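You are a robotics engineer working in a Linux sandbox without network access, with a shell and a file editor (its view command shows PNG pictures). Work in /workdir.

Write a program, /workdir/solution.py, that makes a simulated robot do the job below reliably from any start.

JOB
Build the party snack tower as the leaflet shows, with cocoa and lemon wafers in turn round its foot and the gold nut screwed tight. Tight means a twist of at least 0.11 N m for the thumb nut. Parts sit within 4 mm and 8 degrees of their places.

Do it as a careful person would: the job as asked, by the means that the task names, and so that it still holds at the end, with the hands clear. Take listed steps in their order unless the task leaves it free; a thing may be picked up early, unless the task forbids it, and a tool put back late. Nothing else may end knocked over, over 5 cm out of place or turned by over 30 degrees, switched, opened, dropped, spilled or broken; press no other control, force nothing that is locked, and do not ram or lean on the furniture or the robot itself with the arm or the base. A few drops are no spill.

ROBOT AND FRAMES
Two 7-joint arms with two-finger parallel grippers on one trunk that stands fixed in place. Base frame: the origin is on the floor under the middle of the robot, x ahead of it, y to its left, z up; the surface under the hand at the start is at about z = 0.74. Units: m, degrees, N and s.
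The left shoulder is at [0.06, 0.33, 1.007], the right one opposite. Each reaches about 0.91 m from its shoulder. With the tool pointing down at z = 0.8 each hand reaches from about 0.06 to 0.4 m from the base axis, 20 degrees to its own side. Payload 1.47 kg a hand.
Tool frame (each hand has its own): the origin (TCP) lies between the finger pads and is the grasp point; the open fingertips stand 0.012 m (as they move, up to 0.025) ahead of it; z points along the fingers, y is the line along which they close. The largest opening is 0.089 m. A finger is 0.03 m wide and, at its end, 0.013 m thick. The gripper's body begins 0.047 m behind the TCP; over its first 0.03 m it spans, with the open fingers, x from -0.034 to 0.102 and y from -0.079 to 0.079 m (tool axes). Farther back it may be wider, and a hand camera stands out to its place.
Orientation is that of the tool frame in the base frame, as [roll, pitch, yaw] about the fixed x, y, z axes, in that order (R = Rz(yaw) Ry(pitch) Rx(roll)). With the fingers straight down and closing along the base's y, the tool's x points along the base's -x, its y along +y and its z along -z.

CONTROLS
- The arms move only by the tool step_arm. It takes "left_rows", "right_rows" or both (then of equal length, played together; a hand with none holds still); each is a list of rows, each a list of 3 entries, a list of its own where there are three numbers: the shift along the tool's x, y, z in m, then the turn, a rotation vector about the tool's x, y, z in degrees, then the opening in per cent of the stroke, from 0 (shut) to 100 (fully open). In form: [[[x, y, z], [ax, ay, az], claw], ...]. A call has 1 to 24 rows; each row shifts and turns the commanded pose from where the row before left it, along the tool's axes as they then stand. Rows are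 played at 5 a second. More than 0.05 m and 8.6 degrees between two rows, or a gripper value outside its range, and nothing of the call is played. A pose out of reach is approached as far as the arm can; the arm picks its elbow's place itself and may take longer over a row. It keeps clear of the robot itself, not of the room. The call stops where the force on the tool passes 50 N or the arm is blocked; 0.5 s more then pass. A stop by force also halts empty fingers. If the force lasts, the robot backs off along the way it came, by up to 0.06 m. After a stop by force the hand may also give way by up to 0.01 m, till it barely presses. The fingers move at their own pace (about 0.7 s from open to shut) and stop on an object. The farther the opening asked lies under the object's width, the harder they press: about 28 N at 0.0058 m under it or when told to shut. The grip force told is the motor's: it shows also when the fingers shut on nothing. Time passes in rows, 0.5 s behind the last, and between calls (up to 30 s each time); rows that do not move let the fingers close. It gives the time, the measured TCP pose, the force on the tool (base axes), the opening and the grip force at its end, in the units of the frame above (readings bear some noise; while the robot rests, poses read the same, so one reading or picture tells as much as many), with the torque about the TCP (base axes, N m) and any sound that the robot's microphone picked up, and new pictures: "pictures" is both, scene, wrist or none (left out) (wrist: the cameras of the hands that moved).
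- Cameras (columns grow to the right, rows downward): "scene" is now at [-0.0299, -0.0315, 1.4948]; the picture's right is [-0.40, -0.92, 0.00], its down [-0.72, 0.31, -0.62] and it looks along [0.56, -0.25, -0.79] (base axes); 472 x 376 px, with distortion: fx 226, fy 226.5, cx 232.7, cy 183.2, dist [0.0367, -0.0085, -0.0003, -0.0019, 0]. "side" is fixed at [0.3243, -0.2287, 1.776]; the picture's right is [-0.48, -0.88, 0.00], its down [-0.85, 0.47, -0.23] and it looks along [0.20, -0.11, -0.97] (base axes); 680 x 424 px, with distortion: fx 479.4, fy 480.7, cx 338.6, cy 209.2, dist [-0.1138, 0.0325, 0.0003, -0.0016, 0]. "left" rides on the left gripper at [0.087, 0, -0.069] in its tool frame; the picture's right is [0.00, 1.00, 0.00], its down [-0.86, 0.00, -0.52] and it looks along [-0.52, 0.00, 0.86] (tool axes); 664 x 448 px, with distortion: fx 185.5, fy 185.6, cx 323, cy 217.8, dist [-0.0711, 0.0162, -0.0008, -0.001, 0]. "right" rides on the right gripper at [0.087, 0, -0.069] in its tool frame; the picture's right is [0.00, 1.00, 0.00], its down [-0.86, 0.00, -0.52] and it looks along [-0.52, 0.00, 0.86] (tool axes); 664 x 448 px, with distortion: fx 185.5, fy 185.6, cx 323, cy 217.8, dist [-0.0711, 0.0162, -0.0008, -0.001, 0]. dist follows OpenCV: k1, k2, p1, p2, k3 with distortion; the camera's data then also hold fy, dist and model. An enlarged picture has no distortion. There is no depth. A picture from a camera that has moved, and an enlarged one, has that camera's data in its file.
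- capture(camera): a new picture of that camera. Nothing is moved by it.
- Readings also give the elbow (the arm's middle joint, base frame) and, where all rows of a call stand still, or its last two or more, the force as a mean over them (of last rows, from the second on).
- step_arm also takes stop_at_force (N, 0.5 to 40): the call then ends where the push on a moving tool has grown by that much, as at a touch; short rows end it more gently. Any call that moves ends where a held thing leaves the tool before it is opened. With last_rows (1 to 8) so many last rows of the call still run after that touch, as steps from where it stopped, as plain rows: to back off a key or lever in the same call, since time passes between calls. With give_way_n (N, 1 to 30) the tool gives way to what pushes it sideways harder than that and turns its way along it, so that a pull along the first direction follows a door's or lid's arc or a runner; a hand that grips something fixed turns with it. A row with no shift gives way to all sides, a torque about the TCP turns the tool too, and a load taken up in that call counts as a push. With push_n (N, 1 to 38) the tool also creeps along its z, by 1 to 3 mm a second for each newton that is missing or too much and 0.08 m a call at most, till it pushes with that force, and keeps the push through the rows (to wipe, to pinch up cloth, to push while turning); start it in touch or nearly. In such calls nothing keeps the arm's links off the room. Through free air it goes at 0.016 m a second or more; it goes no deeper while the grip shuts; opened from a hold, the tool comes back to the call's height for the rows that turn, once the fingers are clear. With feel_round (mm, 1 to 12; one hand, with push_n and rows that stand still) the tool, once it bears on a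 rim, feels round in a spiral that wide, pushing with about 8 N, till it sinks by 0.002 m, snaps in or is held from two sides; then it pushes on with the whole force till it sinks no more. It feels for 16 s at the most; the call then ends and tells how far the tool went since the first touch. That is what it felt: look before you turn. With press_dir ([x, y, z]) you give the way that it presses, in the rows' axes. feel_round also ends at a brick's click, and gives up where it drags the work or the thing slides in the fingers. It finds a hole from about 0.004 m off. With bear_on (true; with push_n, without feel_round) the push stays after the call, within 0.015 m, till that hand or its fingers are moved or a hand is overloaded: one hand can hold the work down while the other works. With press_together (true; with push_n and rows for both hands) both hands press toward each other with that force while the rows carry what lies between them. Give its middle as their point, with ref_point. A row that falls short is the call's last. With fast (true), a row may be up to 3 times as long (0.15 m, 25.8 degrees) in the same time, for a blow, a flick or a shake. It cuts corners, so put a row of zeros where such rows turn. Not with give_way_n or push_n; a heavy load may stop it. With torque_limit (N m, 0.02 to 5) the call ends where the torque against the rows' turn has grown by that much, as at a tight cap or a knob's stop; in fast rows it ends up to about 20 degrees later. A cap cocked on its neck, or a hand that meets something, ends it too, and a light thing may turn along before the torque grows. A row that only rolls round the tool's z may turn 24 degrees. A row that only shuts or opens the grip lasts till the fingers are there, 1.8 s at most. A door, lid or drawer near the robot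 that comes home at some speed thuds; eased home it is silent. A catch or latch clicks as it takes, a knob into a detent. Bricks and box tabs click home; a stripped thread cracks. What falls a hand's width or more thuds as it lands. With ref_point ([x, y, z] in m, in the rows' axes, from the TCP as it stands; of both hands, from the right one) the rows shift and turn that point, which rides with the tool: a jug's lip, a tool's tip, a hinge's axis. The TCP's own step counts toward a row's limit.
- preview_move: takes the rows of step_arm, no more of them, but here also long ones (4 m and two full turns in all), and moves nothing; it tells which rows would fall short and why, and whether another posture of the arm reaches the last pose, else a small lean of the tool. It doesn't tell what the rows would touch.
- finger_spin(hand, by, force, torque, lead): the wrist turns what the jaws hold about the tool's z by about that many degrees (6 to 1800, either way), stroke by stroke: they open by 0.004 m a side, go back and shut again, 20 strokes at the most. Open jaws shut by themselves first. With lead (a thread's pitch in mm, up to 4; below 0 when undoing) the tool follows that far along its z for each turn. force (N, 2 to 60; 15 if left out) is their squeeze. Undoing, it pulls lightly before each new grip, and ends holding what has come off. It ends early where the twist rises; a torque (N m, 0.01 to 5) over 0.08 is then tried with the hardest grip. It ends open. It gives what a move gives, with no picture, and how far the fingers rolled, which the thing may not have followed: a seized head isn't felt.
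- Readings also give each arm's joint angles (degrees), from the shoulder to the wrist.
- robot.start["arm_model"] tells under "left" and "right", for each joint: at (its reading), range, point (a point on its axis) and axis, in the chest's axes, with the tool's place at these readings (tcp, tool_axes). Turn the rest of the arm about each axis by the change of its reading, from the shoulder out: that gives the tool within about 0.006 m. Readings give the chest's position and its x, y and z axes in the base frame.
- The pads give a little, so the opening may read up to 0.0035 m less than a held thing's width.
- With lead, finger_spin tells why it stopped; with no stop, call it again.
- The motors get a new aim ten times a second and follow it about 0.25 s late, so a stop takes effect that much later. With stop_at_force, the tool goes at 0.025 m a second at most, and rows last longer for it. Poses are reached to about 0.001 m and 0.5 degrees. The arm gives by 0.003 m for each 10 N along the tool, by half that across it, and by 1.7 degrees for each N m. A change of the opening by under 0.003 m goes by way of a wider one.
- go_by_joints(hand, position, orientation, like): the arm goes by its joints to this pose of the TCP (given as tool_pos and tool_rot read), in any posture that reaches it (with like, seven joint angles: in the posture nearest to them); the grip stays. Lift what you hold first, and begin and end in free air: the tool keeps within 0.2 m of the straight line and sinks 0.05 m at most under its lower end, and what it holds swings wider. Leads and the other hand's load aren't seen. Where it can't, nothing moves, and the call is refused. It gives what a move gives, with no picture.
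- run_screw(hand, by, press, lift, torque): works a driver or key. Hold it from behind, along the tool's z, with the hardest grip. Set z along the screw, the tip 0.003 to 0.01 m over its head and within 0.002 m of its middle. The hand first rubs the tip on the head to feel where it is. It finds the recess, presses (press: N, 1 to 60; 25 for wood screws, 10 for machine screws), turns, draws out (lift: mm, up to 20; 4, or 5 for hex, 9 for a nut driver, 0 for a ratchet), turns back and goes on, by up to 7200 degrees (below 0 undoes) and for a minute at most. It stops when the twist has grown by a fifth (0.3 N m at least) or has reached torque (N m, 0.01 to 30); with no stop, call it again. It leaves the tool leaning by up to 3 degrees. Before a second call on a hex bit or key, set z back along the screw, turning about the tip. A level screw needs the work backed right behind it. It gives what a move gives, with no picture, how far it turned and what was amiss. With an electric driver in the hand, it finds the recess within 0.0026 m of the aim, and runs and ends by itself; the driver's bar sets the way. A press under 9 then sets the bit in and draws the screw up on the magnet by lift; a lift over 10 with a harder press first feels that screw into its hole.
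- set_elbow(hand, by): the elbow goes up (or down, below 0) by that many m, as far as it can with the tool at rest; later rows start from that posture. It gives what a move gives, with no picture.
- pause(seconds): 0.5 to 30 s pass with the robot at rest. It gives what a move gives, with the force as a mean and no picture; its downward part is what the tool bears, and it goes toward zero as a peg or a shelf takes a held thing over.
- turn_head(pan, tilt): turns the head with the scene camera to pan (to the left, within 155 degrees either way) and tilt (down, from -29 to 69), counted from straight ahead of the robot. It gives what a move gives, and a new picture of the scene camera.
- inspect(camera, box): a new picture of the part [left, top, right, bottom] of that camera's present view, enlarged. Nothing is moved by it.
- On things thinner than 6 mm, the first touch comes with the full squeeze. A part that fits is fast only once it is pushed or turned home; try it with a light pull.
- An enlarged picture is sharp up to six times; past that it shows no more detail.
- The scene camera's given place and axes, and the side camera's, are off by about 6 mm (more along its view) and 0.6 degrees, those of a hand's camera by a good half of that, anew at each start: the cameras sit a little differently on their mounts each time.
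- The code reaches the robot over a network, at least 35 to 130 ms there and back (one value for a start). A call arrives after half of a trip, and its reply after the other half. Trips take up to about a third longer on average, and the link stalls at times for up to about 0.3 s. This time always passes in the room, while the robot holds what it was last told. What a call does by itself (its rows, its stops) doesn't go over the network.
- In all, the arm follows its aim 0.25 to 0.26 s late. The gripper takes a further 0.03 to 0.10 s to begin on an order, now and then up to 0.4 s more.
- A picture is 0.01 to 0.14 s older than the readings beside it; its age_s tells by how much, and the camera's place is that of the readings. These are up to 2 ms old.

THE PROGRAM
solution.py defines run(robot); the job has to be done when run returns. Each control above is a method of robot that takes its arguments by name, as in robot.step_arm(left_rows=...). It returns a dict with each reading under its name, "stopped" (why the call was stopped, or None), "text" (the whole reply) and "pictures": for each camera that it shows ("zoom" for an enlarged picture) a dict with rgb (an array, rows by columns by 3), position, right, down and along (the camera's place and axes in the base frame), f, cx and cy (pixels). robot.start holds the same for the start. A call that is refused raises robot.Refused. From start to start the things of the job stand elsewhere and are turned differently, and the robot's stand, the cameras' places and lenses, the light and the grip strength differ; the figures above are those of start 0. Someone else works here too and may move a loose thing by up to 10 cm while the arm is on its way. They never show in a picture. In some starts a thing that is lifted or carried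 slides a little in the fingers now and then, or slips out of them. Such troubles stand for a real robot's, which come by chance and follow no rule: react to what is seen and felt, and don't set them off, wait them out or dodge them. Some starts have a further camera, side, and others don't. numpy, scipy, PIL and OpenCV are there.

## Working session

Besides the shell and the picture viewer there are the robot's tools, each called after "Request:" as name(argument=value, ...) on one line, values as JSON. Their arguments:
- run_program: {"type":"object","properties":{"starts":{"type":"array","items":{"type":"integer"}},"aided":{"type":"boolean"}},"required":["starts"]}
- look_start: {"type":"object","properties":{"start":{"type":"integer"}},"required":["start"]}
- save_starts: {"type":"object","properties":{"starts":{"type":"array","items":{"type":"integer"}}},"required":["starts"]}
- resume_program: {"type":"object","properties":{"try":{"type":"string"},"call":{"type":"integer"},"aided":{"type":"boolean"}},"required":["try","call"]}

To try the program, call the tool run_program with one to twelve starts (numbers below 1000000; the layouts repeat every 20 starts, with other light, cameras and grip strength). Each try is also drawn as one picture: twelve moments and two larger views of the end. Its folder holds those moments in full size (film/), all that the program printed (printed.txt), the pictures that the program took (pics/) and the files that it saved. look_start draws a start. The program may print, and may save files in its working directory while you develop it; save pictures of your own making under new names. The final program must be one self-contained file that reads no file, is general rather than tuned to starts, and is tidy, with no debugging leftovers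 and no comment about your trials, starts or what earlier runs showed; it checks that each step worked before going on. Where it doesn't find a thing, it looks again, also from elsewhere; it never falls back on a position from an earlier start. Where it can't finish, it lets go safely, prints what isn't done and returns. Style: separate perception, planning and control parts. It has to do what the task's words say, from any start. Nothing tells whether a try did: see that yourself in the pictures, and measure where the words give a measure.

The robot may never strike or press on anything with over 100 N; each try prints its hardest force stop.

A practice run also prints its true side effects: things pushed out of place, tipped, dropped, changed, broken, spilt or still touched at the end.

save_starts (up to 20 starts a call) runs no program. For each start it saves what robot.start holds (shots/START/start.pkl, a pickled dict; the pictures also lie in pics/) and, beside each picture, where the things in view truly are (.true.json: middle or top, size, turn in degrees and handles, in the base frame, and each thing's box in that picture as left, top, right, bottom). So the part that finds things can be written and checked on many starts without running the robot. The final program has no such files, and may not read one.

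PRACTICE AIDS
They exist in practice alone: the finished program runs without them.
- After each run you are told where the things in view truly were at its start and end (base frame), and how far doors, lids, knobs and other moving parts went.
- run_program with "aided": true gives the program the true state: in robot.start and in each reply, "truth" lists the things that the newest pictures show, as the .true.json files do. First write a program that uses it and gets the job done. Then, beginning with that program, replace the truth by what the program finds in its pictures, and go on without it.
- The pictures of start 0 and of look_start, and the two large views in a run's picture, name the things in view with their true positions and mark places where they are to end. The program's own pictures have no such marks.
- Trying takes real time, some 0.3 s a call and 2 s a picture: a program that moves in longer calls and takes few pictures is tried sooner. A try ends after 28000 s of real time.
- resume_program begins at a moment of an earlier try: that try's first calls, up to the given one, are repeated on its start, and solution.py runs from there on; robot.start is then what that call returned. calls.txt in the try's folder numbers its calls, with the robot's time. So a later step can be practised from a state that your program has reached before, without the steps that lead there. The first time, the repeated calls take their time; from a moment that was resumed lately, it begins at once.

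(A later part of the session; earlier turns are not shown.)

```bash
cd /workdir && ls && wc -l src/*.py && cat src/a_geometry.py src/b_shapes.py
```

```text
dev
pics
runs
shots
solution.py
src
start0
tools
view
  110 src/a_geometry.py
  244 src/b_shapes.py
  519 src/c_perception.py
  281 src/d_planning.py
  120 src/e_control.py
  339 src/f_job.py
  129 src/z_debug.py
 1742 total
"""Builds the party snack tower with a two-armed robot.

The file has five parts: geometry and part models, perception, planning, control and the job itself.
Poses are 4 x 4 matrices in the robot's base frame; lengths are in metres and angles in degrees.
"""
import functools
import itertools

import cv2
import numpy as np
from scipy.optimize import least_squares
from scipy.spatial.transform import Rotation
from scipy.stats import qmc

# ======================================================================================================
# Geometry
# ======================================================================================================

X, Y, Z = np.eye(3)


def unit(vectors):
    return vectors / np.maximum(np.linalg.norm(vectors, axis=-1, keepdims=True), 1e-12)


def shift(x=0.0, y=0.0, z=0.0):
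    pose = np.eye(4)
    pose[:3, 3] = x, y, z
    return pose


def turn(axis, degrees=1.0):
    pose = np.eye(4)
    pose[:3, :3] = Rotation.from_rotvec(np.radians(degrees) * np.asarray(axis, float)).as_matrix()
    return pose


def pose_of(position, axes):
    """The pose at a position whose axes are nearest to the given columns."""
    pose = shift(*position)
    pose[:3, :3] = Rotation.from_matrix(axes).as_matrix()
    return pose


def inverse(pose):
    return np.linalg.inv(pose)


def raised(pose, height):
    return shift(0, 0, height) @ pose


def carry(pose, points):
    """Maps points by one pose or by a stack of poses."""
    return points @ np.swapaxes(pose[..., :3, :3], -1, -2) + pose[..., None, :3, 3]


def twists(steps):
    """Poses for rows of [shift, rotation vector in radians]."""
    steps = np.atleast_2d(steps)
    poses = np.tile(np.eye(4), (len(steps), 1, 1))
    poses[:, :3, :3] = Rotation.from_rotvec(steps[:, 3:]).as_matrix()
    poses[:, :3, 3] = steps[:, :3]
    return poses


def rotation_between(first, second):
    """Rotation vector in degrees, in the first pose's axes, that turns it into the second."""
    return np.degrees(Rotation.from_matrix(first[:3, :3].T @ second[:3, :3]).as_rotvec())


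def distance(first, second):
    return float(np.linalg.norm(first[:3, 3] - second[:3, 3]))


def blend(first, second, share):
    pose = first @ turn(rotation_between(first, second), share)
    pose[:3, 3] = first[:3, 3] + share * (second[:3, 3] - first[:3, 3])
    return pose


def heading(pose):
    return np.degrees(np.arctan2(pose[1, 0], pose[0, 0]))


def tilt(pose):
    return np.degrees(np.arccos(np.clip(pose[..., 2, 2], -1, 1)))


def upright(pose):
    return shift(*pose[:3, 3]) @ turn(Z, heading(pose))


def pointing_down(yaw=0.0, pitch=0.0):
    """Tool orientation with the fingers down; at yaw 0 the hand camera is on the robot's side."""
    return turn(Z, yaw) @ turn(Y, 180 + pitch)


def polygon(radius, corners=36, centre=(0.0, 0.0), phase=0.0):
    angles = np.radians(phase) + np.arange(corners) * 2 * np.pi / corners
    return np.asarray(centre) + radius * np.c_[np.cos(angles), np.sin(angles)]


def hexagon(across_flats):
    return polygon(across_flats / np.sqrt(3), 6)


def rectangle(length, width, centre=(0.0, 0.0), angle=0.0):
    corners = np.array([[1, -1], [1, 1], [-1, 1], [-1, -1]]) * [length / 2, width / 2] + centre
    return corners @ turn(Z, angle)[:2, :2].T


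# ======================================================================================================
# Models of the parts and of the hand
# ======================================================================================================

def along_loop(corners, spacing):
    """Evenly spread points on a closed outline, and the outline's direction at each."""
    sides = np.roll(corners, -1, 0) - corners
    counts = np.maximum(1, np.round(np.linalg.norm(sides, axis=1) / spacing)).astype(int)
    index = np.repeat(np.arange(len(corners)), counts)
    share = np.concatenate([(np.arange(count) + 0.5) / count for count in counts])
    return corners[index] + share[:, None] * sides[index], unit(sides)[index]


class Solid:
    """A convex block between a lower and an upper outline. A hollow one is cut out of the others."""

    def __init__(self, outline, bottom, top, upper=None, hollow=False, pose=np.eye(4), drawn=True):
        upper = outline if upper is None else upper
        self.lower = carry(pose, np.c_[outline, np.full(len(outline), bottom)])
        self.upper = carry(pose, np.c_[upper, np.full(len(outline), top)])
        self.corners = np.r_[self.lower, self.upper]
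        self.sign, self.drawn = -1 if hollow else 1, drawn
        self.walls = unit(np.cross(np.roll(self.lower, -1, 0) - self.lower, self.upper - self.lower))
        self.normals = np.r_[self.walls, [-pose[:3, 2], pose[:3, 2]]]
        self.offsets = (self.normals * np.r_[self.lower, self.lower[:1], self.upper[:1]]).sum(1)

    def edges(self, spacing=0.004):
        """Rows of point, direction and two wall normals; an edge with normals shows only as an outline."""
        rows = []
        for loop in (self.lower, self.upper):
            if len(loop) > 12:
                points, directions = loop, unit(np.roll(loop, -1, 0) - np.roll(loop, 1, 0))
            else:
                points, directions = along_loop(loop, spacing)
            rows.append(np.c_[points, directions, np.zeros((len(points), 6))])
        rise = self.upper - self.lower
        count = int(np.linalg.norm(rise[0]) / (1.25 * spacing))
        smooth = np.c_[self.walls, np.roll(self.walls, 1, 0)] * (len(rise) > 6)
        rows += [np.c_[self.lower + (k + 0.5) / count * rise, unit(rise), smooth] for k in range(count)]
        return np.vstack(rows)

    def skin(self, spacing):
        """Points that cover the surface."""
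        def shares(first, second):
            return np.linspace(0, 1, 2 + int(np.linalg.norm(second - first, axis=-1).max() / spacing))
        loops = [self.lower + share * (self.upper - self.lower) for share in shares(self.lower, self.upper)]
        for cap in (self.lower, self.upper):
            loops += [cap + share * (cap.mean(0) - cap) for share in shares(cap, cap.mean(0))[1:-1]]
        return np.vstack([np.r_[loop, along_loop(loop, spacing)[0]] for loop in loops])


class Shape:
    """What a kind of thing looks like, how it can lie on the table and under which turns it stays the same."""

    def __init__(self, name, solids, colours=None, symmetry=1, rests=(), outline=None):
        self.name, self.solids, self.colours, self.symmetry = name, solids, colours, symmetry
        self.normals = np.vstack([solid.normals for solid in solids]).astype(np.float32)
        self.offsets = np.concatenate([solid.offsets for solid in solids]).astype(np.float32)
        self.firsts = np.cumsum([0] + [len(solid.offsets) for solid in solids[:-1]])
        self.signs = np.array([solid.sign for solid in solids])
        self.corners = np.vstack([solid.corners for solid in solids])
        self.middle = (self.corners.min(0) + self.corners.max(0)) / 2
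        self.radius = np.linalg.norm(self.corners - self.middle, axis=1).max()
        self.height = self.corners[:, 2].max()
        edges = np.vstack([solid.edges() for solid in solids if solid.drawn] + ([] if outline is None else [outline]))
        self.edges = edges[np.unique(edges[:, :3].round(5), axis=0, return_index=True)[1]]
        self.rests = [np.eye(4)] + [self.laid_down(turn(axis, angle)) for axis, angle in rests]

    def laid_down(self, rotation):
        middle = carry(rotation, self.middle[None])[0]
        return shift(-middle[0], -middle[1], -carry(rotation, self.corners)[:, 2].min()) @ rotation

    def contains(self, points, slack=0.0):
        outside = np.maximum.reduceat(points.astype(np.float32) @ self.normals.T - self.offsets, self.firsts, 1)
        return (outside < slack * self.signs) @ self.signs > 0

    def thickness(self, eye, points):
        """How much of the shape lies between the eye and each of the points."""
        rays = (points - eye).astype(np.float32)
        slopes = rays @ self.normals.T
        crossings = (self.offsets - self.normals @ eye.astype(np.float32)) / np.where(slopes == 0, 1e-12, slopes)
        enter = np.maximum.reduceat(np.where(slopes < 0, crossings, 0), self.firsts, 1).clip(0, 1)
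        leave = np.minimum.reduceat(np.where(slopes >= 0, crossings, 1), self.firsts, 1).clip(0, 1)
        return np.maximum(leave - enter, 0) @ self.signs * np.linalg.norm(rays, axis=1)

    def core(self):
        """Points spread through the inside."""
        points = np.random.default_rng(0).uniform(self.corners.min(0), self.corners.max(0), (4000, 3))
        return points[self.contains(points)][:120]

    def cloud(self):
        """Points that cover the outside closely."""
        points = np.vstack([solid.skin(0.0022) for solid in self.solids if solid.sign > 0])
        points = points[np.unique((points / 0.001).round(), axis=0, return_index=True)[1]]
        return points[self.contains(points, 0.0002)].astype(np.float32)

    def spins(self, most=24):
        count = min(self.symmetry, most)
        return np.array([turn(Z, 360 * k / count) for k in range(count)])


def recess(outline, mouth, floor, top, chamfer):
    return [Solid(outline, floor, top - chamfer, hollow=True), Solid(outline, top - chamfer, top, mouth, hollow=True)]


def ring_of_six(radius, height):
    return [turn(Z, 90 + 60 * k) @ shift(radius, 0, height) for k in range(6)]


POCKETS = [pocket @ turn(Z, 90) for pocket in ring_of_six(0.0539, 0.012)]
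HOLES = ring_of_six(0.0418, 0.005)
ROUND = 360
GOLD = {"yellow": 1, "gold": 1, "copper": 1}


def base_shape():
    solids = [Solid(polygon(0.0852, 48), 0, 0.012), Solid(polygon(0.0727, 48), 0.012, 0.034)]
    solids += recess(hexagon(0.0246), hexagon(0.0286), 0.012, 0.034, 0.002)
    for angle in range(90, 450, 60):
        pocket, mouth = (rectangle(0.0215 + extra, 0.0414 + extra, (0.0539, 0), angle) for extra in (0, 0.004))
        solids += recess(pocket, mouth, 0.012, 0.034, 0.002)
    return Shape("base", solids, {"white": 1, "card": 1, "pink": 1}, 6)


def tier_shape():
    solids = [Solid(polygon(0.0636, 48), 0, 0.005), Solid(polygon(0.0577, 48), 0.005, 0.0175),
              Solid(polygon(0.016, 24), 0.0175, 0.0255), Solid(hexagon(0.0168), 0, 0.0255, hollow=True)]
    for hole in HOLES:
        solids += recess(polygon(0.0105, 16, hole[:2, 3]), polygon(0.0123, 16, hole[:2, 3]), 0.005, 0.0175, 0.0018)
    return Shape("upper tier", solids, {"white": 1, "card": 0.4}, 6)


def star_shape():
    points = polygon(0.0238, 5, (0, 0.062), 90)
    notches = polygon(0.0119, 5, (0, 0.062), 126)
    standing = turn(X, 90)
    solids = [Solid(np.array([(0, 0.062), notches[k - 1], points[k], notches[k]]), -0.004, 0.004, pose=standing,
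                    drawn=False) for k in range(5)]
    outline = Solid(np.stack([points, notches], 1).reshape(-1, 2), -0.004, 0.004, pose=standing).edges(0.003)
    return Shape("star", solids + [Solid(polygon(0.004, 16), 0, 0.05)], {"red": 1}, 2, [(X, 90)], outline)


def collar_shape(name, inner, height):
    solids = [Solid(polygon(inner + 0.002, 72), 0, height), Solid(polygon(inner, 72), 0, height, hollow=True)]
    return Shape(name, solids, GOLD, ROUND)


def wafer_shape(name, colours):
    return Shape(name, [Solid(rectangle(0.0392, 0.0192), 0, 0.0912)], colours, 2, [(X, 90), (Y, 90)])


BASE, TIER, STAR = base_shape(), tier_shape(), star_shape()
POST = Shape("post", [Solid(hexagon(0.024), 0, 0.1355), Solid(hexagon(0.0159), 0.1355, 0.1585),
                      Solid(polygon(0.0039, 16), 0.1585, 0.1735)], {"wood": 1, "brown": 1, "card": 1}, 6, [(X, 90)])
COCOA = wafer_shape("cocoa wafer", {"cocoa": 1, "brown": 0.5, "card": 0.4, "white": 0.3})
LEMON = wafer_shape("lemon wafer", {"yellow": 1, "gold": 0.5, "card": 0.4, "white": 0.3})
LARGE_COLLAR, SMALL_COLLAR = collar_shape("large collar", 0.0743, 0.034), collar_shape("small collar", 0.0594, 0.03)
ROLL = Shape("mint roll", [Solid(polygon(0.0097, 24), 0, 0.0687)], {"blue": 1, "white": 0.7, "card": 0.3}, ROUND, [(X, 90)])
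COLLARS = (LARGE_COLLAR, SMALL_COLLAR)
NUT = Shape("nut", [Solid(polygon(0.0107, 24), 0, 0.015), Solid(polygon(0.0144, 24), 0.015, 0.035),
                    *recess(polygon(0.0043, 16), polygon(0.0055, 16), 0, 0.035, 0.0012)],
            GOLD, ROUND, [(X, 90), (X, 180)])
HOLDER = Shape("holder", [Solid(rectangle(0.11, 0.048), 0, 0.0233)], {"brown": 1, "cocoa": 0.7}, 2)
POST_IN_HOLDER, STAR_IN_HOLDER = shift(-0.03, 0, 0.0045), shift(0.035, 0, 0.0045)


def fingertip(opening):
    """How far the fingertips stand ahead of the tool's origin."""
    return np.sqrt(0.055 ** 2 - (opening / 2 - 0.009) ** 2) - 0.0299


def block(x, y, z, upper_y=None):
    """A box given by its spans; its span in y may be another at the upper end."""
    def outline(span):
        return rectangle(x[1] - x[0], abs(span[1] - span[0]), (np.mean(x), np.mean(span)))
    return Solid(outline(y), *z, outline(upper_y or y))


@functools.lru_cache(None)
def hand_model(millimetres):
    """For an opening: the shape that hides things from the hand camera, and points that cover the whole hand."""
    half, tip = millimetres / 2000, fingertip(millimetres / 1000)
    fingers, limbs = [], []
    for side in (1, -1):
        def span(inner, outer):
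            return side * (half + inner), side * (half + outer)
        fingers += [block((-0.015, 0.015), span(0, 0.007), (tip - 0.04, tip)),
                    block((-0.009, 0.009), span(0.007, 0.013), (tip - 0.04, tip - 0.007)),
                    block((-0.009, 0.009), span(0, 0.031), (tip - 0.06, tip - 0.04), span(0, 0.014))]
        limbs += [block((-0.013, 0.013), (side * 0.008, side * 0.03), (-0.066, tip - 0.042), span(0, 0.016)),
                  block((-0.009, 0.009), span(0, 0.031), (tip - 0.068, tip - 0.06)),
                  block((-0.007, 0.007), (side * 0.05, side * 0.087), (-0.09, -0.045), (side * 0.061, side * 0.075))]
    palm = Solid(rectangle(0.068, 0.1), -0.08, -0.045, rectangle(0.042, 0.092))
    fittings = [block((-0.056, -0.033), (-0.016, 0.016), (-0.126, -0.08)),
                block((0.075, 0.111), (-0.015, 0.015), (-0.104, -0.063)),
                block((0.037, 0.085), (-0.005, 0.005), (-0.135, -0.095)),
                block((-0.0375, 0.0375), (-0.05, 0.05), (-0.15, -0.08))]
    wrist = Solid(polygon(0.058, 12), -0.3, -0.15)
    skin = [solid.skin(0.006) for solid in fingers] + [solid.skin(0.012) for solid in limbs + [palm] + fittings]
    return Shape("hand", fingers + limbs + [palm]), np.vstack(skin + [wrist.skin(0.03)]).astype(np.float32)


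class Part:
    """One thing on the table, in the hand or on the tower."""

    def __init__(self, shape, pose):
        self.shape, self.pose = shape, pose

    @property
    def middle(self):
        return carry(self.pose, self.shape.middle[None])[0]

    def thickness(self, eye, points):
        back = inverse(self.pose)
        return self.shape.thickness(carry(back, eye[None])[0], carry(back, points))


class Slot:
    """A part's place in the base's frame.

    The part is held `over` that place for a last look, meets a close fit `depth` above it, and may be let go once
    it is within `play` of it.
    """

    def __init__(self, shape, pose, over, depth, play, on_post=True):
        self.shape, self.pose, self.on_post = shape, pose, on_post
        self.over, self.depth, self.play = over, depth, play


def leaflet_steps():
    """The leaflet's steps in their order; the slots of one step may be filled in any order."""
    tier = shift(0, 0, 0.1475)
    return [[Slot(POST, shift(0, 0, 0.012), 0.04, 0.022, 0.01)],
            [Slot((COCOA, LEMON)[k % 2], pocket, 0.04, 0.022, 0.01, False) for k, pocket in enumerate(POCKETS)],
            [Slot(LARGE_COLLAR, shift(0, 0, 0.012), 0.08, 0.022, 0.052, False)],
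            [Slot(TIER, tier, 0.052, 0.023, 0.01)],
            [Slot(NUT, shift(0, 0, 0.173), 0.03, 0.012, 0.0098)],
            [Slot(ROLL, tier @ hole, 0.03, 0.0125, 0.006) for hole in HOLES],
            [Slot(SMALL_COLLAR, tier @ shift(0, 0, 0.005), 0.057, 0.0125, 0.01)],
            [Slot(STAR, shift(0, 0, 0.1917), 0.035, 0.0163, 0.008)]]
```

```bash
cd /workdir && cat src/c_perception.py
```

```text
# ======================================================================================================
# Perception
# ======================================================================================================

# Colours as log(red / green), log(blue / green) and log(green), each less that of the table's wood.
PALETTE = {
    "wood": [(-0.06, 0.06, 0.22), (0, 0, 0), (0.02, -0.02, -0.25), (0.04, -0.06, -0.5), (0.02, -0.15, -0.05)],
    "white": [(-0.22, 0.32, 0.6), (-0.22, 0.31, 0.35), (-0.22, 0.31, 0.1), (-0.21, 0.3, -0.3)],
    "card": [(-0.14, 0.22, 0.4), (-0.14, 0.22, 0.15)],
    "pink": [(0.42, 0.49, -0.48), (0.25, 0.42, -0.26), (0.42, 0.45, -1.2)],
    "red": [(1.0, 0.24, -1.05), (0.65, 0.15, -0.7), (0.9, 0.2, -1.6)],
    "brown": [(0.06, 0.08, -0.43), (0.12, 0, -0.7)],
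    "cocoa": [(0.04, 0.23, -0.46), (0.18, 0.02, -0.95), (0.08, 0.2, -0.9), (0.2, 0.08, -1.3)],
    "yellow": [(-0.05, -0.6, 0.27), (-0.03, -0.55, -0.1), (-0.1, -0.35, 0.55), (-0.02, -1.0, 0.1)],
    "gold": [(0.14, -0.55, -0.4), (0.2, -1.04, -0.45), (0.2, -0.7, -0.9)],
    "copper": [(0.6, -0.6, -0.9), (0.45, -0.3, -0.7), (0.6, -0.4, -1.3)],
    "blue": [(-0.38, 0.64, -0.82), (-0.28, 0.5, -0.45), (-0.38, 0.64, -1.4), (-0.5, 0.62, -0.2)],
    "black": [(-0.2, 0.3, -1.0), (-0.2, 0.3, -1.6)],
}
OPPONENTS = np.array([[1, -1, 0], [0, -1, 1], [0, 1, 0]], np.float32)
# How far a fit may shift (m) and turn (radians) a part from where it was expected.
ON_TABLE = np.array([0.008, 0.008, 0, 0, 0, 0.2])
UNDER_TOWER = np.array([0.008, 0.008, 0.001, 0, 0, 0.12])
ON_POST = np.array([0, 0, 0.0005, 0.035, 0.035, 0.06])
AS_TAKEN = np.array([0.003, 0.0015, 0.0015, 0.01, 0.012, 0.02])
SWUNG = np.array([0.004, 0.0015, 0.004, 0.02, 0.12, 0.02])
PINCHED = np.array([0.002, 0.001, 0.002, 0.05, 0.05, 0.07])
UNSETTLED = np.array([0.004, 0.004, 0.004, 0.1, 0.1, 0.1])
RESTARTS = [shift(*offset) @ turn(Z, yaw) for offset in [(0, 0), *polygon(0.013, 4)] for yaw in (0, -28, 28)]
# Agreement above which a fit is beyond doubt, shows a new part, confirms a known one, and below which that is gone.
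CLEAR, FOUND, SURE, GONE = 0.58, 0.47, 0.38, 0.27
SOUGHT = (TIER, LARGE_COLLAR, SMALL_COLLAR, LEMON, COCOA, ROLL, NUT, HOLDER, STAR, POST)
DRAWS = np.r_[np.zeros((1, 6)), qmc.Sobol(6, seed=0).random(1024) * 2 - 1]


class Camera:
    """How a hand camera really sits on its mount, and the colour in which it shows the table."""

    def __init__(self):
        self.correction, self.wood = np.eye(4), None


def camera_pose(picture):
    return pose_of(picture["position"], np.c_[picture["right"], picture["down"], picture["along"]])


class View:
    """One picture of a hand camera, with the hand and its load as they stood in it."""

    def __init__(self, picture, camera, hand):
        self.camera, self.hand, self.load = camera, hand, []
        self.mount = camera_pose(picture)
        self.focal, self.centre = picture["f"], np.array([picture["cx"], picture["cy"]]) - 0.5
        self.size = np.array(picture["rgb"].shape[1::-1])
        self.image = cv2.GaussianBlur(picture["rgb"].astype(np.float32), (0, 0), 0.7) + 8
        self.colours = cv2.transform(np.log(self.image), OPPONENTS)
        if camera.wood is None:
            sample = self.colours[::4, ::4].reshape(-1, 3)
            warmth = sample[:, 0] - sample[:, 1]
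            camera.wood = np.median(sample[np.abs(warmth - np.percentile(warmth, 72)) < 0.18], 0)

    @property
    def pose(self):
        return self.mount @ self.camera.correction

    def labels(self):
        """For each pixel, the number of the nearest colour of the palette."""
        weights = np.array([3, 2, 0.7], np.float32)
        shades = np.vstack(list(PALETTE.values())).astype(np.float32) * weights
        numbers = np.repeat(np.arange(len(PALETTE)), [len(entry) for entry in PALETTE.values()]).astype(np.uint8)
        pixels = ((self.colours - self.camera.wood) * weights).reshape(-1, 3)
        return numbers[(2 * pixels @ shades.T - (shades ** 2).sum(1)).argmax(1)].reshape(self.colours.shape[:2])

    def tint(self, colours):
        return np.array([colours.get(name, 0) for name in PALETTE], np.float32)[self.labels]

    def project(self, points):
        pose = self.pose
        local = (points - pose[:3, 3]) @ pose[:3, :3]
        return self.focal * local[:, :2] / np.maximum(local[:, 2:], 1e-3) + self.centre

    def shows(self, points, blockers):
        """Which of the points lie in the picture and behind neither the hand nor one of the blockers."""
        pixels, eye = self.project(points), self.pose[:3, 3]
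        inside = ((pixels > 4) & (pixels < self.size - 5)).all(1)
        return unhidden(eye, points, [self.hand] + self.load + blockers, inside)

    def flatten(self, image, chart, height):
        """The image as it falls on a level plane over the chart."""
        lens = np.array([[self.focal, 0, self.centre[0]], [0, self.focal, self.centre[1]], [0, 0, 1]])
        plane = np.array([[0, chart.cell, chart.low[0]], [chart.cell, 0, chart.low[1]], [0, 0, height], [0, 0, 1]])
        return cv2.warpPerspective(image, lens @ inverse(self.pose)[:3] @ plane, chart.size[::-1],
                                   flags=cv2.INTER_LINEAR | cv2.WARP_INVERSE_MAP)


def unhidden(eye, points, blockers, wanted):
    rays, wanted = unit(points - eye), wanted.copy()
    for part in blockers:
        towards = part.middle - eye
        near = np.flatnonzero(wanted & (towards @ towards - (rays @ towards) ** 2 < part.shape.radius ** 2))
        if len(near):
            wanted[near] = part.thickness(eye, points[near]) < 0.0004
    return wanted


def facing_edges(part, eye):
    """Points on the part's edges and outlines as seen from the eye, and their directions."""
    edges = part.shape.edges
    sight = carry(inverse(part.pose), eye[None]) - edges[:, :3]
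    edges = edges[(sight * edges[:, 6:9]).sum(1) * (sight * edges[:, 9:]).sum(1) <= 0]
    return carry(part.pose, edges[:, :3]), edges[:, 3:6] @ part.pose[:3, :3].T


class Trace:
    """The edges that a view should show of a part, and the contrast that it does show across each."""
    STEP = 0.5

    def __init__(self, part, view, others):
        points, directions = facing_edges(part, view.pose[:3, 3])
        shown = view.shows(points, [part] + others)
        self.view, self.points = view, points[shown]
        self.pixels = view.project(self.points)
        self.along = unit(view.project(self.points + 1e-4 * directions[shown]) - self.pixels)
        self.across = self.along[:, ::-1] * [1, -1]
        self.slopes = np.stack([((view.project(self.points + 1e-5 * axis) - self.pixels) * self.across).sum(1)
                                for axis in (X, Y, Z)], 1) / 1e-5
        self.grain = max(1.0, 0.0005 * view.focal / np.linalg.norm(part.middle - view.pose[:3, 3]))

    def jacobian(self, frame):
        """Pixels by which each edge moves for a twist of the part in the given frame."""
        return np.c_[self.slopes @ frame[:3, :3], np.cross(self.points - frame[:3, 3], self.slopes) @ frame[:3, :3]]

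    def ridges(self, reach):
        """Offsets across the edges, how clearly an edge shows at each, and the finer place of that edge."""
        offsets = np.arange(-reach - 1.5, reach + 1.6, self.STEP)
        spots = self.pixels[:, None] + offsets[:, None] * self.across[:, None]
        profile = sum(cv2.remap(self.view.image, (spots + side * self.along[:, None]).astype(np.float32), None,
                                cv2.INTER_LINEAR, borderMode=cv2.BORDER_REPLICATE) for side in (-1.5, 0, 1.5))
        steps = cv2.transform((profile[:, 4:] - profile[:, :-4]) / profile.mean(1, keepdims=True), OPPONENTS)
        contrast = np.sqrt(steps ** 2 @ np.ones(3, np.float32))
        before, here, after = contrast[:, :-2], contrast[:, 1:-1], contrast[:, 2:]
        clarity = ((here >= before) & (here > after)) * here ** 2 / (here ** 2 + 0.06 ** 2)
        finer = 0.5 * self.STEP * (before - after) / np.minimum(before - 2 * here + after, -1e-6)
        return offsets[3:-3], clarity.astype(np.float32), finer

    def nearest(self, reach):
        """Offset and clarity of the best edge near each expected one; the reach widens in close views."""
        reach = round(2 * reach * self.grain) / 2
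        offsets, clarity, finer = self.ridges(reach)
        rows, best = np.arange(len(clarity)), (clarity * np.exp(-(offsets / reach) ** 2)).argmax(1)
        return offsets[best] + finer[rows, best].clip(-0.5, 0.5), clarity[rows, best]


def traces(parts, views, others):
    found = [Trace(part, view, [other for other in parts + others if other is not part])
             for part in parts for view in views]
    return [trace for trace in found if len(trace.points) >= 4]


def best_draw(found, frame, spread):
    """Of many twists within the spread, the one that lays the most edges on edges of the pictures."""
    draws, total = DRAWS * spread, 0
    for trace in found:
        moves = (trace.jacobian(frame) @ draws.T).astype(np.float32)
        reach = int(np.clip(np.abs(moves).max(), 4, 45))
        offsets, clarity, _ = trace.ridges(reach)
        blur = max(0.7, moves.std() / 5) / Trace.STEP
        sharp, wide = (cv2.GaussianBlur(clarity, (0, 1), scale * blur) * 2.5 * blur for scale in (1, 3))
        columns = ((moves + reach) / Trace.STEP + 0.5).clip(0, len(offsets) - 1).astype(np.int32)
        total = total + np.take_along_axis(np.minimum(sharp, 1) - np.minimum(wide, 1), columns, 1).sum(0)
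    return draws[np.argmax(total - 0.04 * total.max() * DRAWS ** 2 @ (spread > 0))]


def best_step(found, frame, spread, moved, reach):
    """The twist that best closes the gaps to the nearest edges, with outliers weighed down."""
    slopes = np.vstack([trace.jacobian(frame) for trace in found]) * spread
    gaps, clarity = (np.concatenate(column) for column in zip(*[trace.nearest(reach) for trace in found]))
    step, prior = np.zeros(6), 6.0
    for _ in range(8):
        weights = clarity / (1 + ((slopes @ step - gaps) / (0.25 * reach)) ** 2)
        step = np.linalg.solve(slopes.T @ (slopes * weights[:, None]) + prior * np.eye(6),
                               slopes.T @ (weights * gaps) - prior * moved / np.maximum(spread, 1e-9))
    return step * spread


def align(parts, views, others, spread, frame=None):
    """Moves the parts as one, within the spread (m and radians in the frame), until their edges match the views."""
    frame = shift(*parts[0].middle) if frame is None else frame
    moved = np.zeros(6)
    for share, reach in ((1, 0), (0.35, 0), (0, 3), (0, 2)):
        found = traces(parts, views, others)
        if not found:
            return
        step = best_step(found, frame, spread, moved, reach) if reach else best_draw(found, frame, share * spread)
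        moved += step * (spread > 0)
        motion = frame @ twists(step)[0] @ inverse(frame)
        frame = motion @ frame
        for part in parts:
            part.pose = motion @ part.pose


def edge_matches(part, views, others):
    """For each point on the edges that the views should show of the part, how well they do, from 0 to 1."""
    matches = [np.zeros(0)]
    for trace in traces([part], views, others):
        gaps, clarity = trace.nearest(2)
        matches.append(clarity * np.exp(-(gaps / trace.grain) ** 2))
    return np.concatenate(matches)


def agreement(part, views, others):
    """How well the views show the part's edges and colours at its pose, from 0 to 1; None if they cannot tell."""
    others = [other for other in others if other is not part]
    matches = edge_matches(part, views, others)
    if len(matches) < 25:
        return None
    core, tints = carry(part.pose, part.shape.core), [[0.5]]
    for view in views:
        columns, rows = view.project(core[view.shows(core, others)]).round().astype(int).T
        tints.append(np.array([part.shape.colours.get(name, 0) for name in PALETTE])[view.labels[rows, columns]])
    return float(matches.mean() * min(1, np.concatenate(tints).mean() / 0.5))


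def calibrate(camera, base, views, others):
    """Finds how the camera sits on its mount from views of the base, and the base's pose with it."""
    for spread in (np.array([0.012, 0.012, 0.006, 0, 0, 0.1]), np.array([0.002, 0.002, 0.002, 0.01, 0.01, 0.02])):
        matches = []
        for view in views:
            seen = Part(BASE, base.pose)
            align([seen], [view], others, spread)
            if (agreement(seen, [view], others) or 0) > SURE:
                trace = Trace(seen, view, others)
                gaps, clarity = trace.nearest(2)
                matches.append((view, carry(inverse(seen.pose), trace.points), trace.across,
                                trace.pixels + gaps[:, None] * trace.across, clarity / np.hypot(1, 2 * gaps)))
        start = base.pose

        def misfit(values):
            camera.correction = twists(values[:6])[0]
            base.pose = shift(*values[6:9]) @ start @ turn(Z, np.degrees(values[9]))
            errors = [((view.project(carry(base.pose, points)) - pixels) * across).sum(1) * weights
                      for view, points, across, pixels, weights in matches]
            return np.concatenate(errors + [values / np.array([0.002] * 3 + [0.004] * 3 + [0.02] * 3 + [0.2])])
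        misfit(least_squares(misfit, np.zeros(10), x_scale=1e-3, max_nfev=20).x)


class Chart:
    """A grid over a piece of the table; rows run along x and columns along y."""

    def __init__(self, low, high, cell):
        self.low, self.cell = np.array(low, float), cell
        self.size = tuple(int(count) for count in (np.array(high) - self.low) / cell)

    def index(self, points):
        cells = ((points[..., :2] - self.low.astype(points.dtype)) / self.cell + 0.5).astype(np.int32)
        return cells[..., 0].clip(0, self.size[0] - 1), cells[..., 1].clip(0, self.size[1] - 1)

    def place(self, row, column):
        return self.low + self.cell * np.array([row, column])


def votes(views, chart, colours, heights):
    """For each height, the share of the views that show the colours on the line through each cell."""
    sums = np.zeros((len(heights), *chart.size, 2), np.float32)
    for view in views:
        image = cv2.blur(np.dstack([view.tint(colours), 1 - view.tint({"black": 1})]), (2, 2))
        sums += [view.flatten(image, chart, height) for height in heights]
    return sums[..., 0] / (sums[..., 1] + 0.3)


def peaks(score, count):
    """The cells of the highest peaks."""
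    rows, columns = np.nonzero((score == cv2.dilate(score, np.ones((9, 9)))) & (score > 0.25))
    return sorted(zip(rows, columns), key=lambda cell: -score[cell])[:count]


def candidates(shape, rest, views, chart, table, count):
    """Poses at which the views show the shape's colours within it, but neither beside nor above it."""
    top = carry(rest, shape.corners)[:, 2].max()
    levels = [0.3 * top, 0.6 * top, 0.92 * top]
    maps = votes(views, chart, shape.colours, table + np.array(levels + [top + 0.025]))
    half = int(shape.radius / chart.cell) + 4
    cells = np.stack(np.mgrid[-half:half + 1, -half:half + 1], -1).reshape(-1, 2) * chart.cell
    period = 360 / shape.symmetry if tilt(rest) % 180 < 1 else 360
    yaws, scores = np.arange(0, period, min(15, 0.6 / shape.radius)), []
    for yaw in yaws:
        score = 0
        for level, shares in zip(levels, maps):
            points = carry(inverse(turn(Z, yaw) @ rest), np.c_[cells, np.full(len(cells), level)])
            inside = shape.contains(points, chart.cell / 3).reshape(2 * half + 1, -1).astype(np.float32)
            around = cv2.dilate(inside, np.ones((7, 7))) - inside
            inside, around = inside / max(inside.sum(), 1), around / max(around.sum(), 1)
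            score = score + cv2.filter2D(shares, -1, inside - 0.7 * around)
        scores.append(score - 0.5 * cv2.filter2D(maps[3], -1, inside))
    wood = cv2.blur(votes(views, chart, {"wood": 1, "brown": 1}, [table])[0], (2 * half + 21, 2 * half + 21))
    which = np.argmax(scores, 0)
    return [shift(*chart.place(*cell), table) @ turn(Z, yaws[which[cell]]) @ rest
            for cell in peaks(np.max(scores, 0) * np.minimum(1, 4 * wood), count)]


def pink_rings(views, chart, table):
    """Poses at which the views show the pink flange of the base."""
    radii = np.hypot(*np.mgrid[-40:41, -40:41]) * chart.cell
    flange, around = (radii > 0.076) & (radii < 0.085), (radii > 0.09) & (radii < 0.1)
    shares = votes(views, chart, {"pink": 1}, [table + 0.012])[0]
    score = cv2.filter2D(shares, -1, flange / flange.sum() - around / around.sum())
    return [shift(*chart.place(*cell), table) for cell in peaks(score, 1)]


def overlap(first, second):
    """Whether two parts would fill the same space."""
    return any(one.shape.contains(carry(inverse(one.pose) @ other.pose, other.shape.core)).mean() > 0.15
               for one, other in ((first, second), (second, first)))


def closest_views(views, point, count=4):
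    """The views that have the point in the picture, the nearest first."""
    having = [view for view in views if view.shows(point[None], [])[0]]
    return sorted(having, key=lambda view: np.linalg.norm(view.pose[:3, 3] - point))[:count]


def fit_from(shape, pose, views, known, spread):
    part = Part(shape, pose)
    align([part], views, known, spread)
    return agreement(part, views, known) or 0, part


def best_of(fits):
    return max(fits, key=lambda fit: fit[0])


def fit_guesses(shape, poses, views, known, spread=ON_TABLE):
    """Fits the shape from each guessed pose; gives (agreement, part), the best first."""
    guesses = [Part(shape, pose) for pose in poses]
    fits = [fit_from(shape, guess.pose, closest_views(views, guess.middle), known, spread)
            for guess in guesses if not any(overlap(guess, other) for other in known)]
    return sorted(fits, key=lambda fit: -fit[0])


def polish(fit, views, known):
    """Fits a part on the table anew from poses round about, for as long as that makes a doubtful fit better."""
    for _ in range(3):
        score, part = fit
        if not GONE / 1.3 < score < CLEAR:
            break
        near, frame = closest_views(views, part.middle), shift(*part.middle) @ turn(Z, heading(part.pose))
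        fit = best_of([fit] + [fit_from(part.shape, frame @ restart @ inverse(frame) @ part.pose, near, known, ON_TABLE)
                               for restart in RESTARTS])
        if fit[0] < score + 0.02:
            break
    return fit


class Tower:
    """The base and the slots filled so far. The post has play in its socket, and all that it bears leans with it."""

    def __init__(self, pose):
        self.pose, self.lean, self.filled = pose, np.eye(4), []

    def place_of(self, slot):
        return self.pose @ (self.lean if slot.on_post else np.eye(4)) @ slot.pose

    def group(self, on_post):
        parts = [Part(slot.shape, self.place_of(slot)) for slot in self.filled if slot.on_post == on_post]
        return parts if on_post else [Part(BASE, self.pose)] + parts

    @property
    def parts(self):
        return self.group(False) + self.group(True)

    @property
    def top(self):
        return max(part.pose[2, 3] + part.shape.height for part in self.parts)

    def follow(self, views, others):
        """Fits the tower to the views from where it was last seen; tells how well they show it."""
        foot = self.group(False)
        align(foot, views, others + self.group(True), UNDER_TOWER, self.pose)
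        self.pose, self.lean = foot[0].pose, np.eye(4)
        crown = self.group(True)
        if crown:
            post = crown[0].pose
            align(crown, views, others + foot, ON_POST, post)
            self.lean = inverse(self.pose) @ crown[0].pose @ inverse(post) @ self.pose
        return self.agreement(views, others)

    def agreement(self, views, others):
        parts = self.parts
        scores = [agreement(part, views, parts + others) for part in parts]
        weights = [0 if score is None else part.shape.radius ** 2 for part, score in zip(parts, scores)]
        return np.dot([score or 0 for score in scores], weights) / max(sum(weights), 1e-9)

    def search(self, views, chart, table, others):
        """Finds the tower anywhere on the chart; tells whether it did."""
        before = self.pose
        for ring in pink_rings(views, chart, table):
            near, fits = closest_views(views, ring[:3, 3], 3), []
            for yaw in range(-24, 25, 12):
                self.pose = ring @ turn(Z, heading(before) + yaw)
                fits.append((self.follow(near, others), self.pose))
            found = best_of(fits)[1]
            fits = []
            for spin in BASE.spins() if self.filled else [np.eye(4)]:
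                self.pose, self.lean = found @ spin, np.eye(4)
                fits.append((self.agreement(near, others) + 0.01 * np.trace(spin), self.pose))
            self.pose = best_of(fits)[1]
            if self.follow(near, others) > SURE:
                return True
        self.pose, self.lean = before, np.eye(4)
        return False


class Scene:
    """What is known of the table: the tower, the loose parts, the bare wood and what stands behind it all."""

    def __init__(self):
        self.chart, self.table = Chart((0.05, -1.0), (1.1, 0.4), 0.003), 0.74
        self.tower, self.loose = Tower(np.eye(4)), []
        self.bare, self.backdrop = np.zeros(self.chart.size, bool), np.full(self.chart.size, POST.height, np.float32)

    def parts(self, but=None):
        return self.tower.parts + [part for part in self.loose if part is not but]

    def having(self, shape):
        return [part for part in self.loose if part.shape is shape]

    def follow_tower(self, views):
        self.tower.pose[2, 3] = self.table
        return (self.tower.follow(views, self.loose) > SURE
                or self.tower.search(views, self.chart, self.table, self.loose))

    def follow(self, part, views):
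        """Fits a loose part to the views from where it was last seen; tells how well they show it, if they can."""
        near, others = closest_views(views, part.middle), self.parts(but=part)
        trial = Part(part.shape, part.pose)
        turnable = part.shape.symmetry < ROUND or 20 < tilt(part.pose) < 160
        align([trial], near, others, 0.5 * ON_TABLE * [1, 1, 1, 1, 1, turnable])
        score = agreement(trial, near, others)
        if score is not None and score > SURE:
            part.pose = trial.pose
        return score

    def check(self, parts, views):
        """Fits the parts to the views and forgets those that are gone; tells whether all are still there."""
        scores = [self.follow(part, views) for part in parts]
        gone = [part for part, score in zip(parts, scores) if score is not None and score < GONE]
        self.loose = [part for part in self.loose if part not in gone]
        return not gone

    def examine(self, slot, views):
        """The part that the views show in or on the slot, if any, and whether it sits as it should."""
        place = self.tower.place_of(slot)
        others = [part for part in self.parts() if part.shape is not slot.shape or distance(part.pose, place) > 0.01]
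        poses = [place @ shift(0, 0, share * slot.depth) for share in (0, 0.5, 1)]
        if slot.shape in COLLARS:
            angle = np.degrees(slot.depth / slot.shape.radius / 2)
            poses += [poses[1] @ spin @ turn(X, angle) for spin in BASE.spins()]
        fits = fit_guesses(slot.shape, poses, views, others, UNSETTLED)
        if not fits or fits[0][0] < SURE:
            return None, False
        error = inverse(place) @ fits[0][1].pose
        aside = np.linalg.norm(carry(error, slot.shape.middle[None])[0] - slot.shape.middle)
        return fits[0][1], bool(aside < 0.0035 and tilt(error) < (2.5 if slot.shape in COLLARS else 6))

    def guesses(self, shape, rest, views, count):
        if shape in (POST, STAR) and tilt(rest) < 1:
            seat = POST_IN_HOLDER if shape is POST else STAR_IN_HOLDER
            return [holder.pose @ spin @ seat @ turn(Z, yaw) for holder in self.having(HOLDER)
                    for spin in HOLDER.spins() for yaw in range(0, 360 // shape.symmetry, 20)]
        return candidates(shape, rest, views, self.chart, self.table, count + 4)

    def take_stock(self, views, wanted):
        """Checks the known parts and seeks the missing ones of the wanted shapes; gives the shapes still missing."""
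        self.check(list(self.loose), views)
        for index, shape in itertools.product(range(3), SOUGHT):
            lacking = wanted.count(shape) - len(self.having(shape))
            if index < len(shape.rests) and lacking > 0:
                poses = self.guesses(shape, shape.rests[index], views, wanted.count(shape))
                for fit in fit_guesses(shape, poses, views, self.parts())[:lacking + 2]:
                    if len(self.having(shape)) < wanted.count(shape):
                        score, part = polish(fit, views, self.parts())
                        if score > FOUND and not any(overlap(part, other) for other in self.parts()):
                            self.loose.append(part)
        return [shape for shape in SOUGHT if len(self.having(shape)) < wanted.count(shape)]

    def map_table(self, views):
        """Marks the bare wood, and the heights of the leaning leaflets and of the wall behind the table."""
        wood, white = (votes(views, self.chart, {name: 1}, [self.table])[0] for name in ("wood", "white"))
        self.bare = cv2.morphologyEx(np.uint8(wood > 0.45), cv2.MORPH_OPEN, np.ones((3, 3))) > 0
        xs = self.chart.low[0] + self.chart.cell * np.arange(self.chart.size[0])
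        paper = np.uint8(white > 0.55) * (xs > self.tower.pose[0, 3] + 0.1)[:, None]
        paper = cv2.morphologyEx(cv2.dilate(paper, np.ones((1, 7))), cv2.MORPH_OPEN, np.ones((5, 65)))
        paper[np.flatnonzero(self.bare.sum(1) > 15).max():] = 0
        covered = paper.any(0)
        front = np.percentile(xs[paper.argmax(0)[covered]], 15) if covered.any() else np.inf
        self.backdrop = np.outer(np.clip(2.1 * (xs - front), 0, 0.36), covered)
        self.backdrop[np.flatnonzero(self.bare.sum(1) > 15).max() + 3:] = 1.0


def follow_load(load, view, others):
    """Fits a part in the fingers to the view; it may have slid down or swung since it was last seen."""
    tool = view.hand.pose
    pads, fits = tool @ shift(0, 0, 0.02 if load.shape in COLLARS else 0.015), []
    changes = [(drop, 0, AS_TAKEN, 0.88 if drop else 1) for drop in (0, 0.003, 0.006, 0.009, 0.012, 0.016)]
    changes += [(drop, swing, SWUNG, 0.75) for drop in (0, 0.007) for swing in (0, -12, 12, -26, 26)]
    for drop, swing, spread, belief in changes:
        part = Part(load.shape, raised(pads @ turn(Y, swing) @ inverse(pads) @ tool @ load.pose, -drop))
        for share in (1, 0.3) if load.shape in COLLARS else (0,):
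            align([part], [view], others, np.maximum(spread, share * PINCHED), pads)
        matches = edge_matches(part, [view], others)
        fits.append((belief * (matches - GONE).sum(), matches.sum() / max(len(matches), 20), part))
    _, score, part = best_of(fits)
    if score > SURE:
        load.pose = inverse(tool) @ part.pose
    view.load = [Part(load.shape, tool @ load.pose)]
    return score
```

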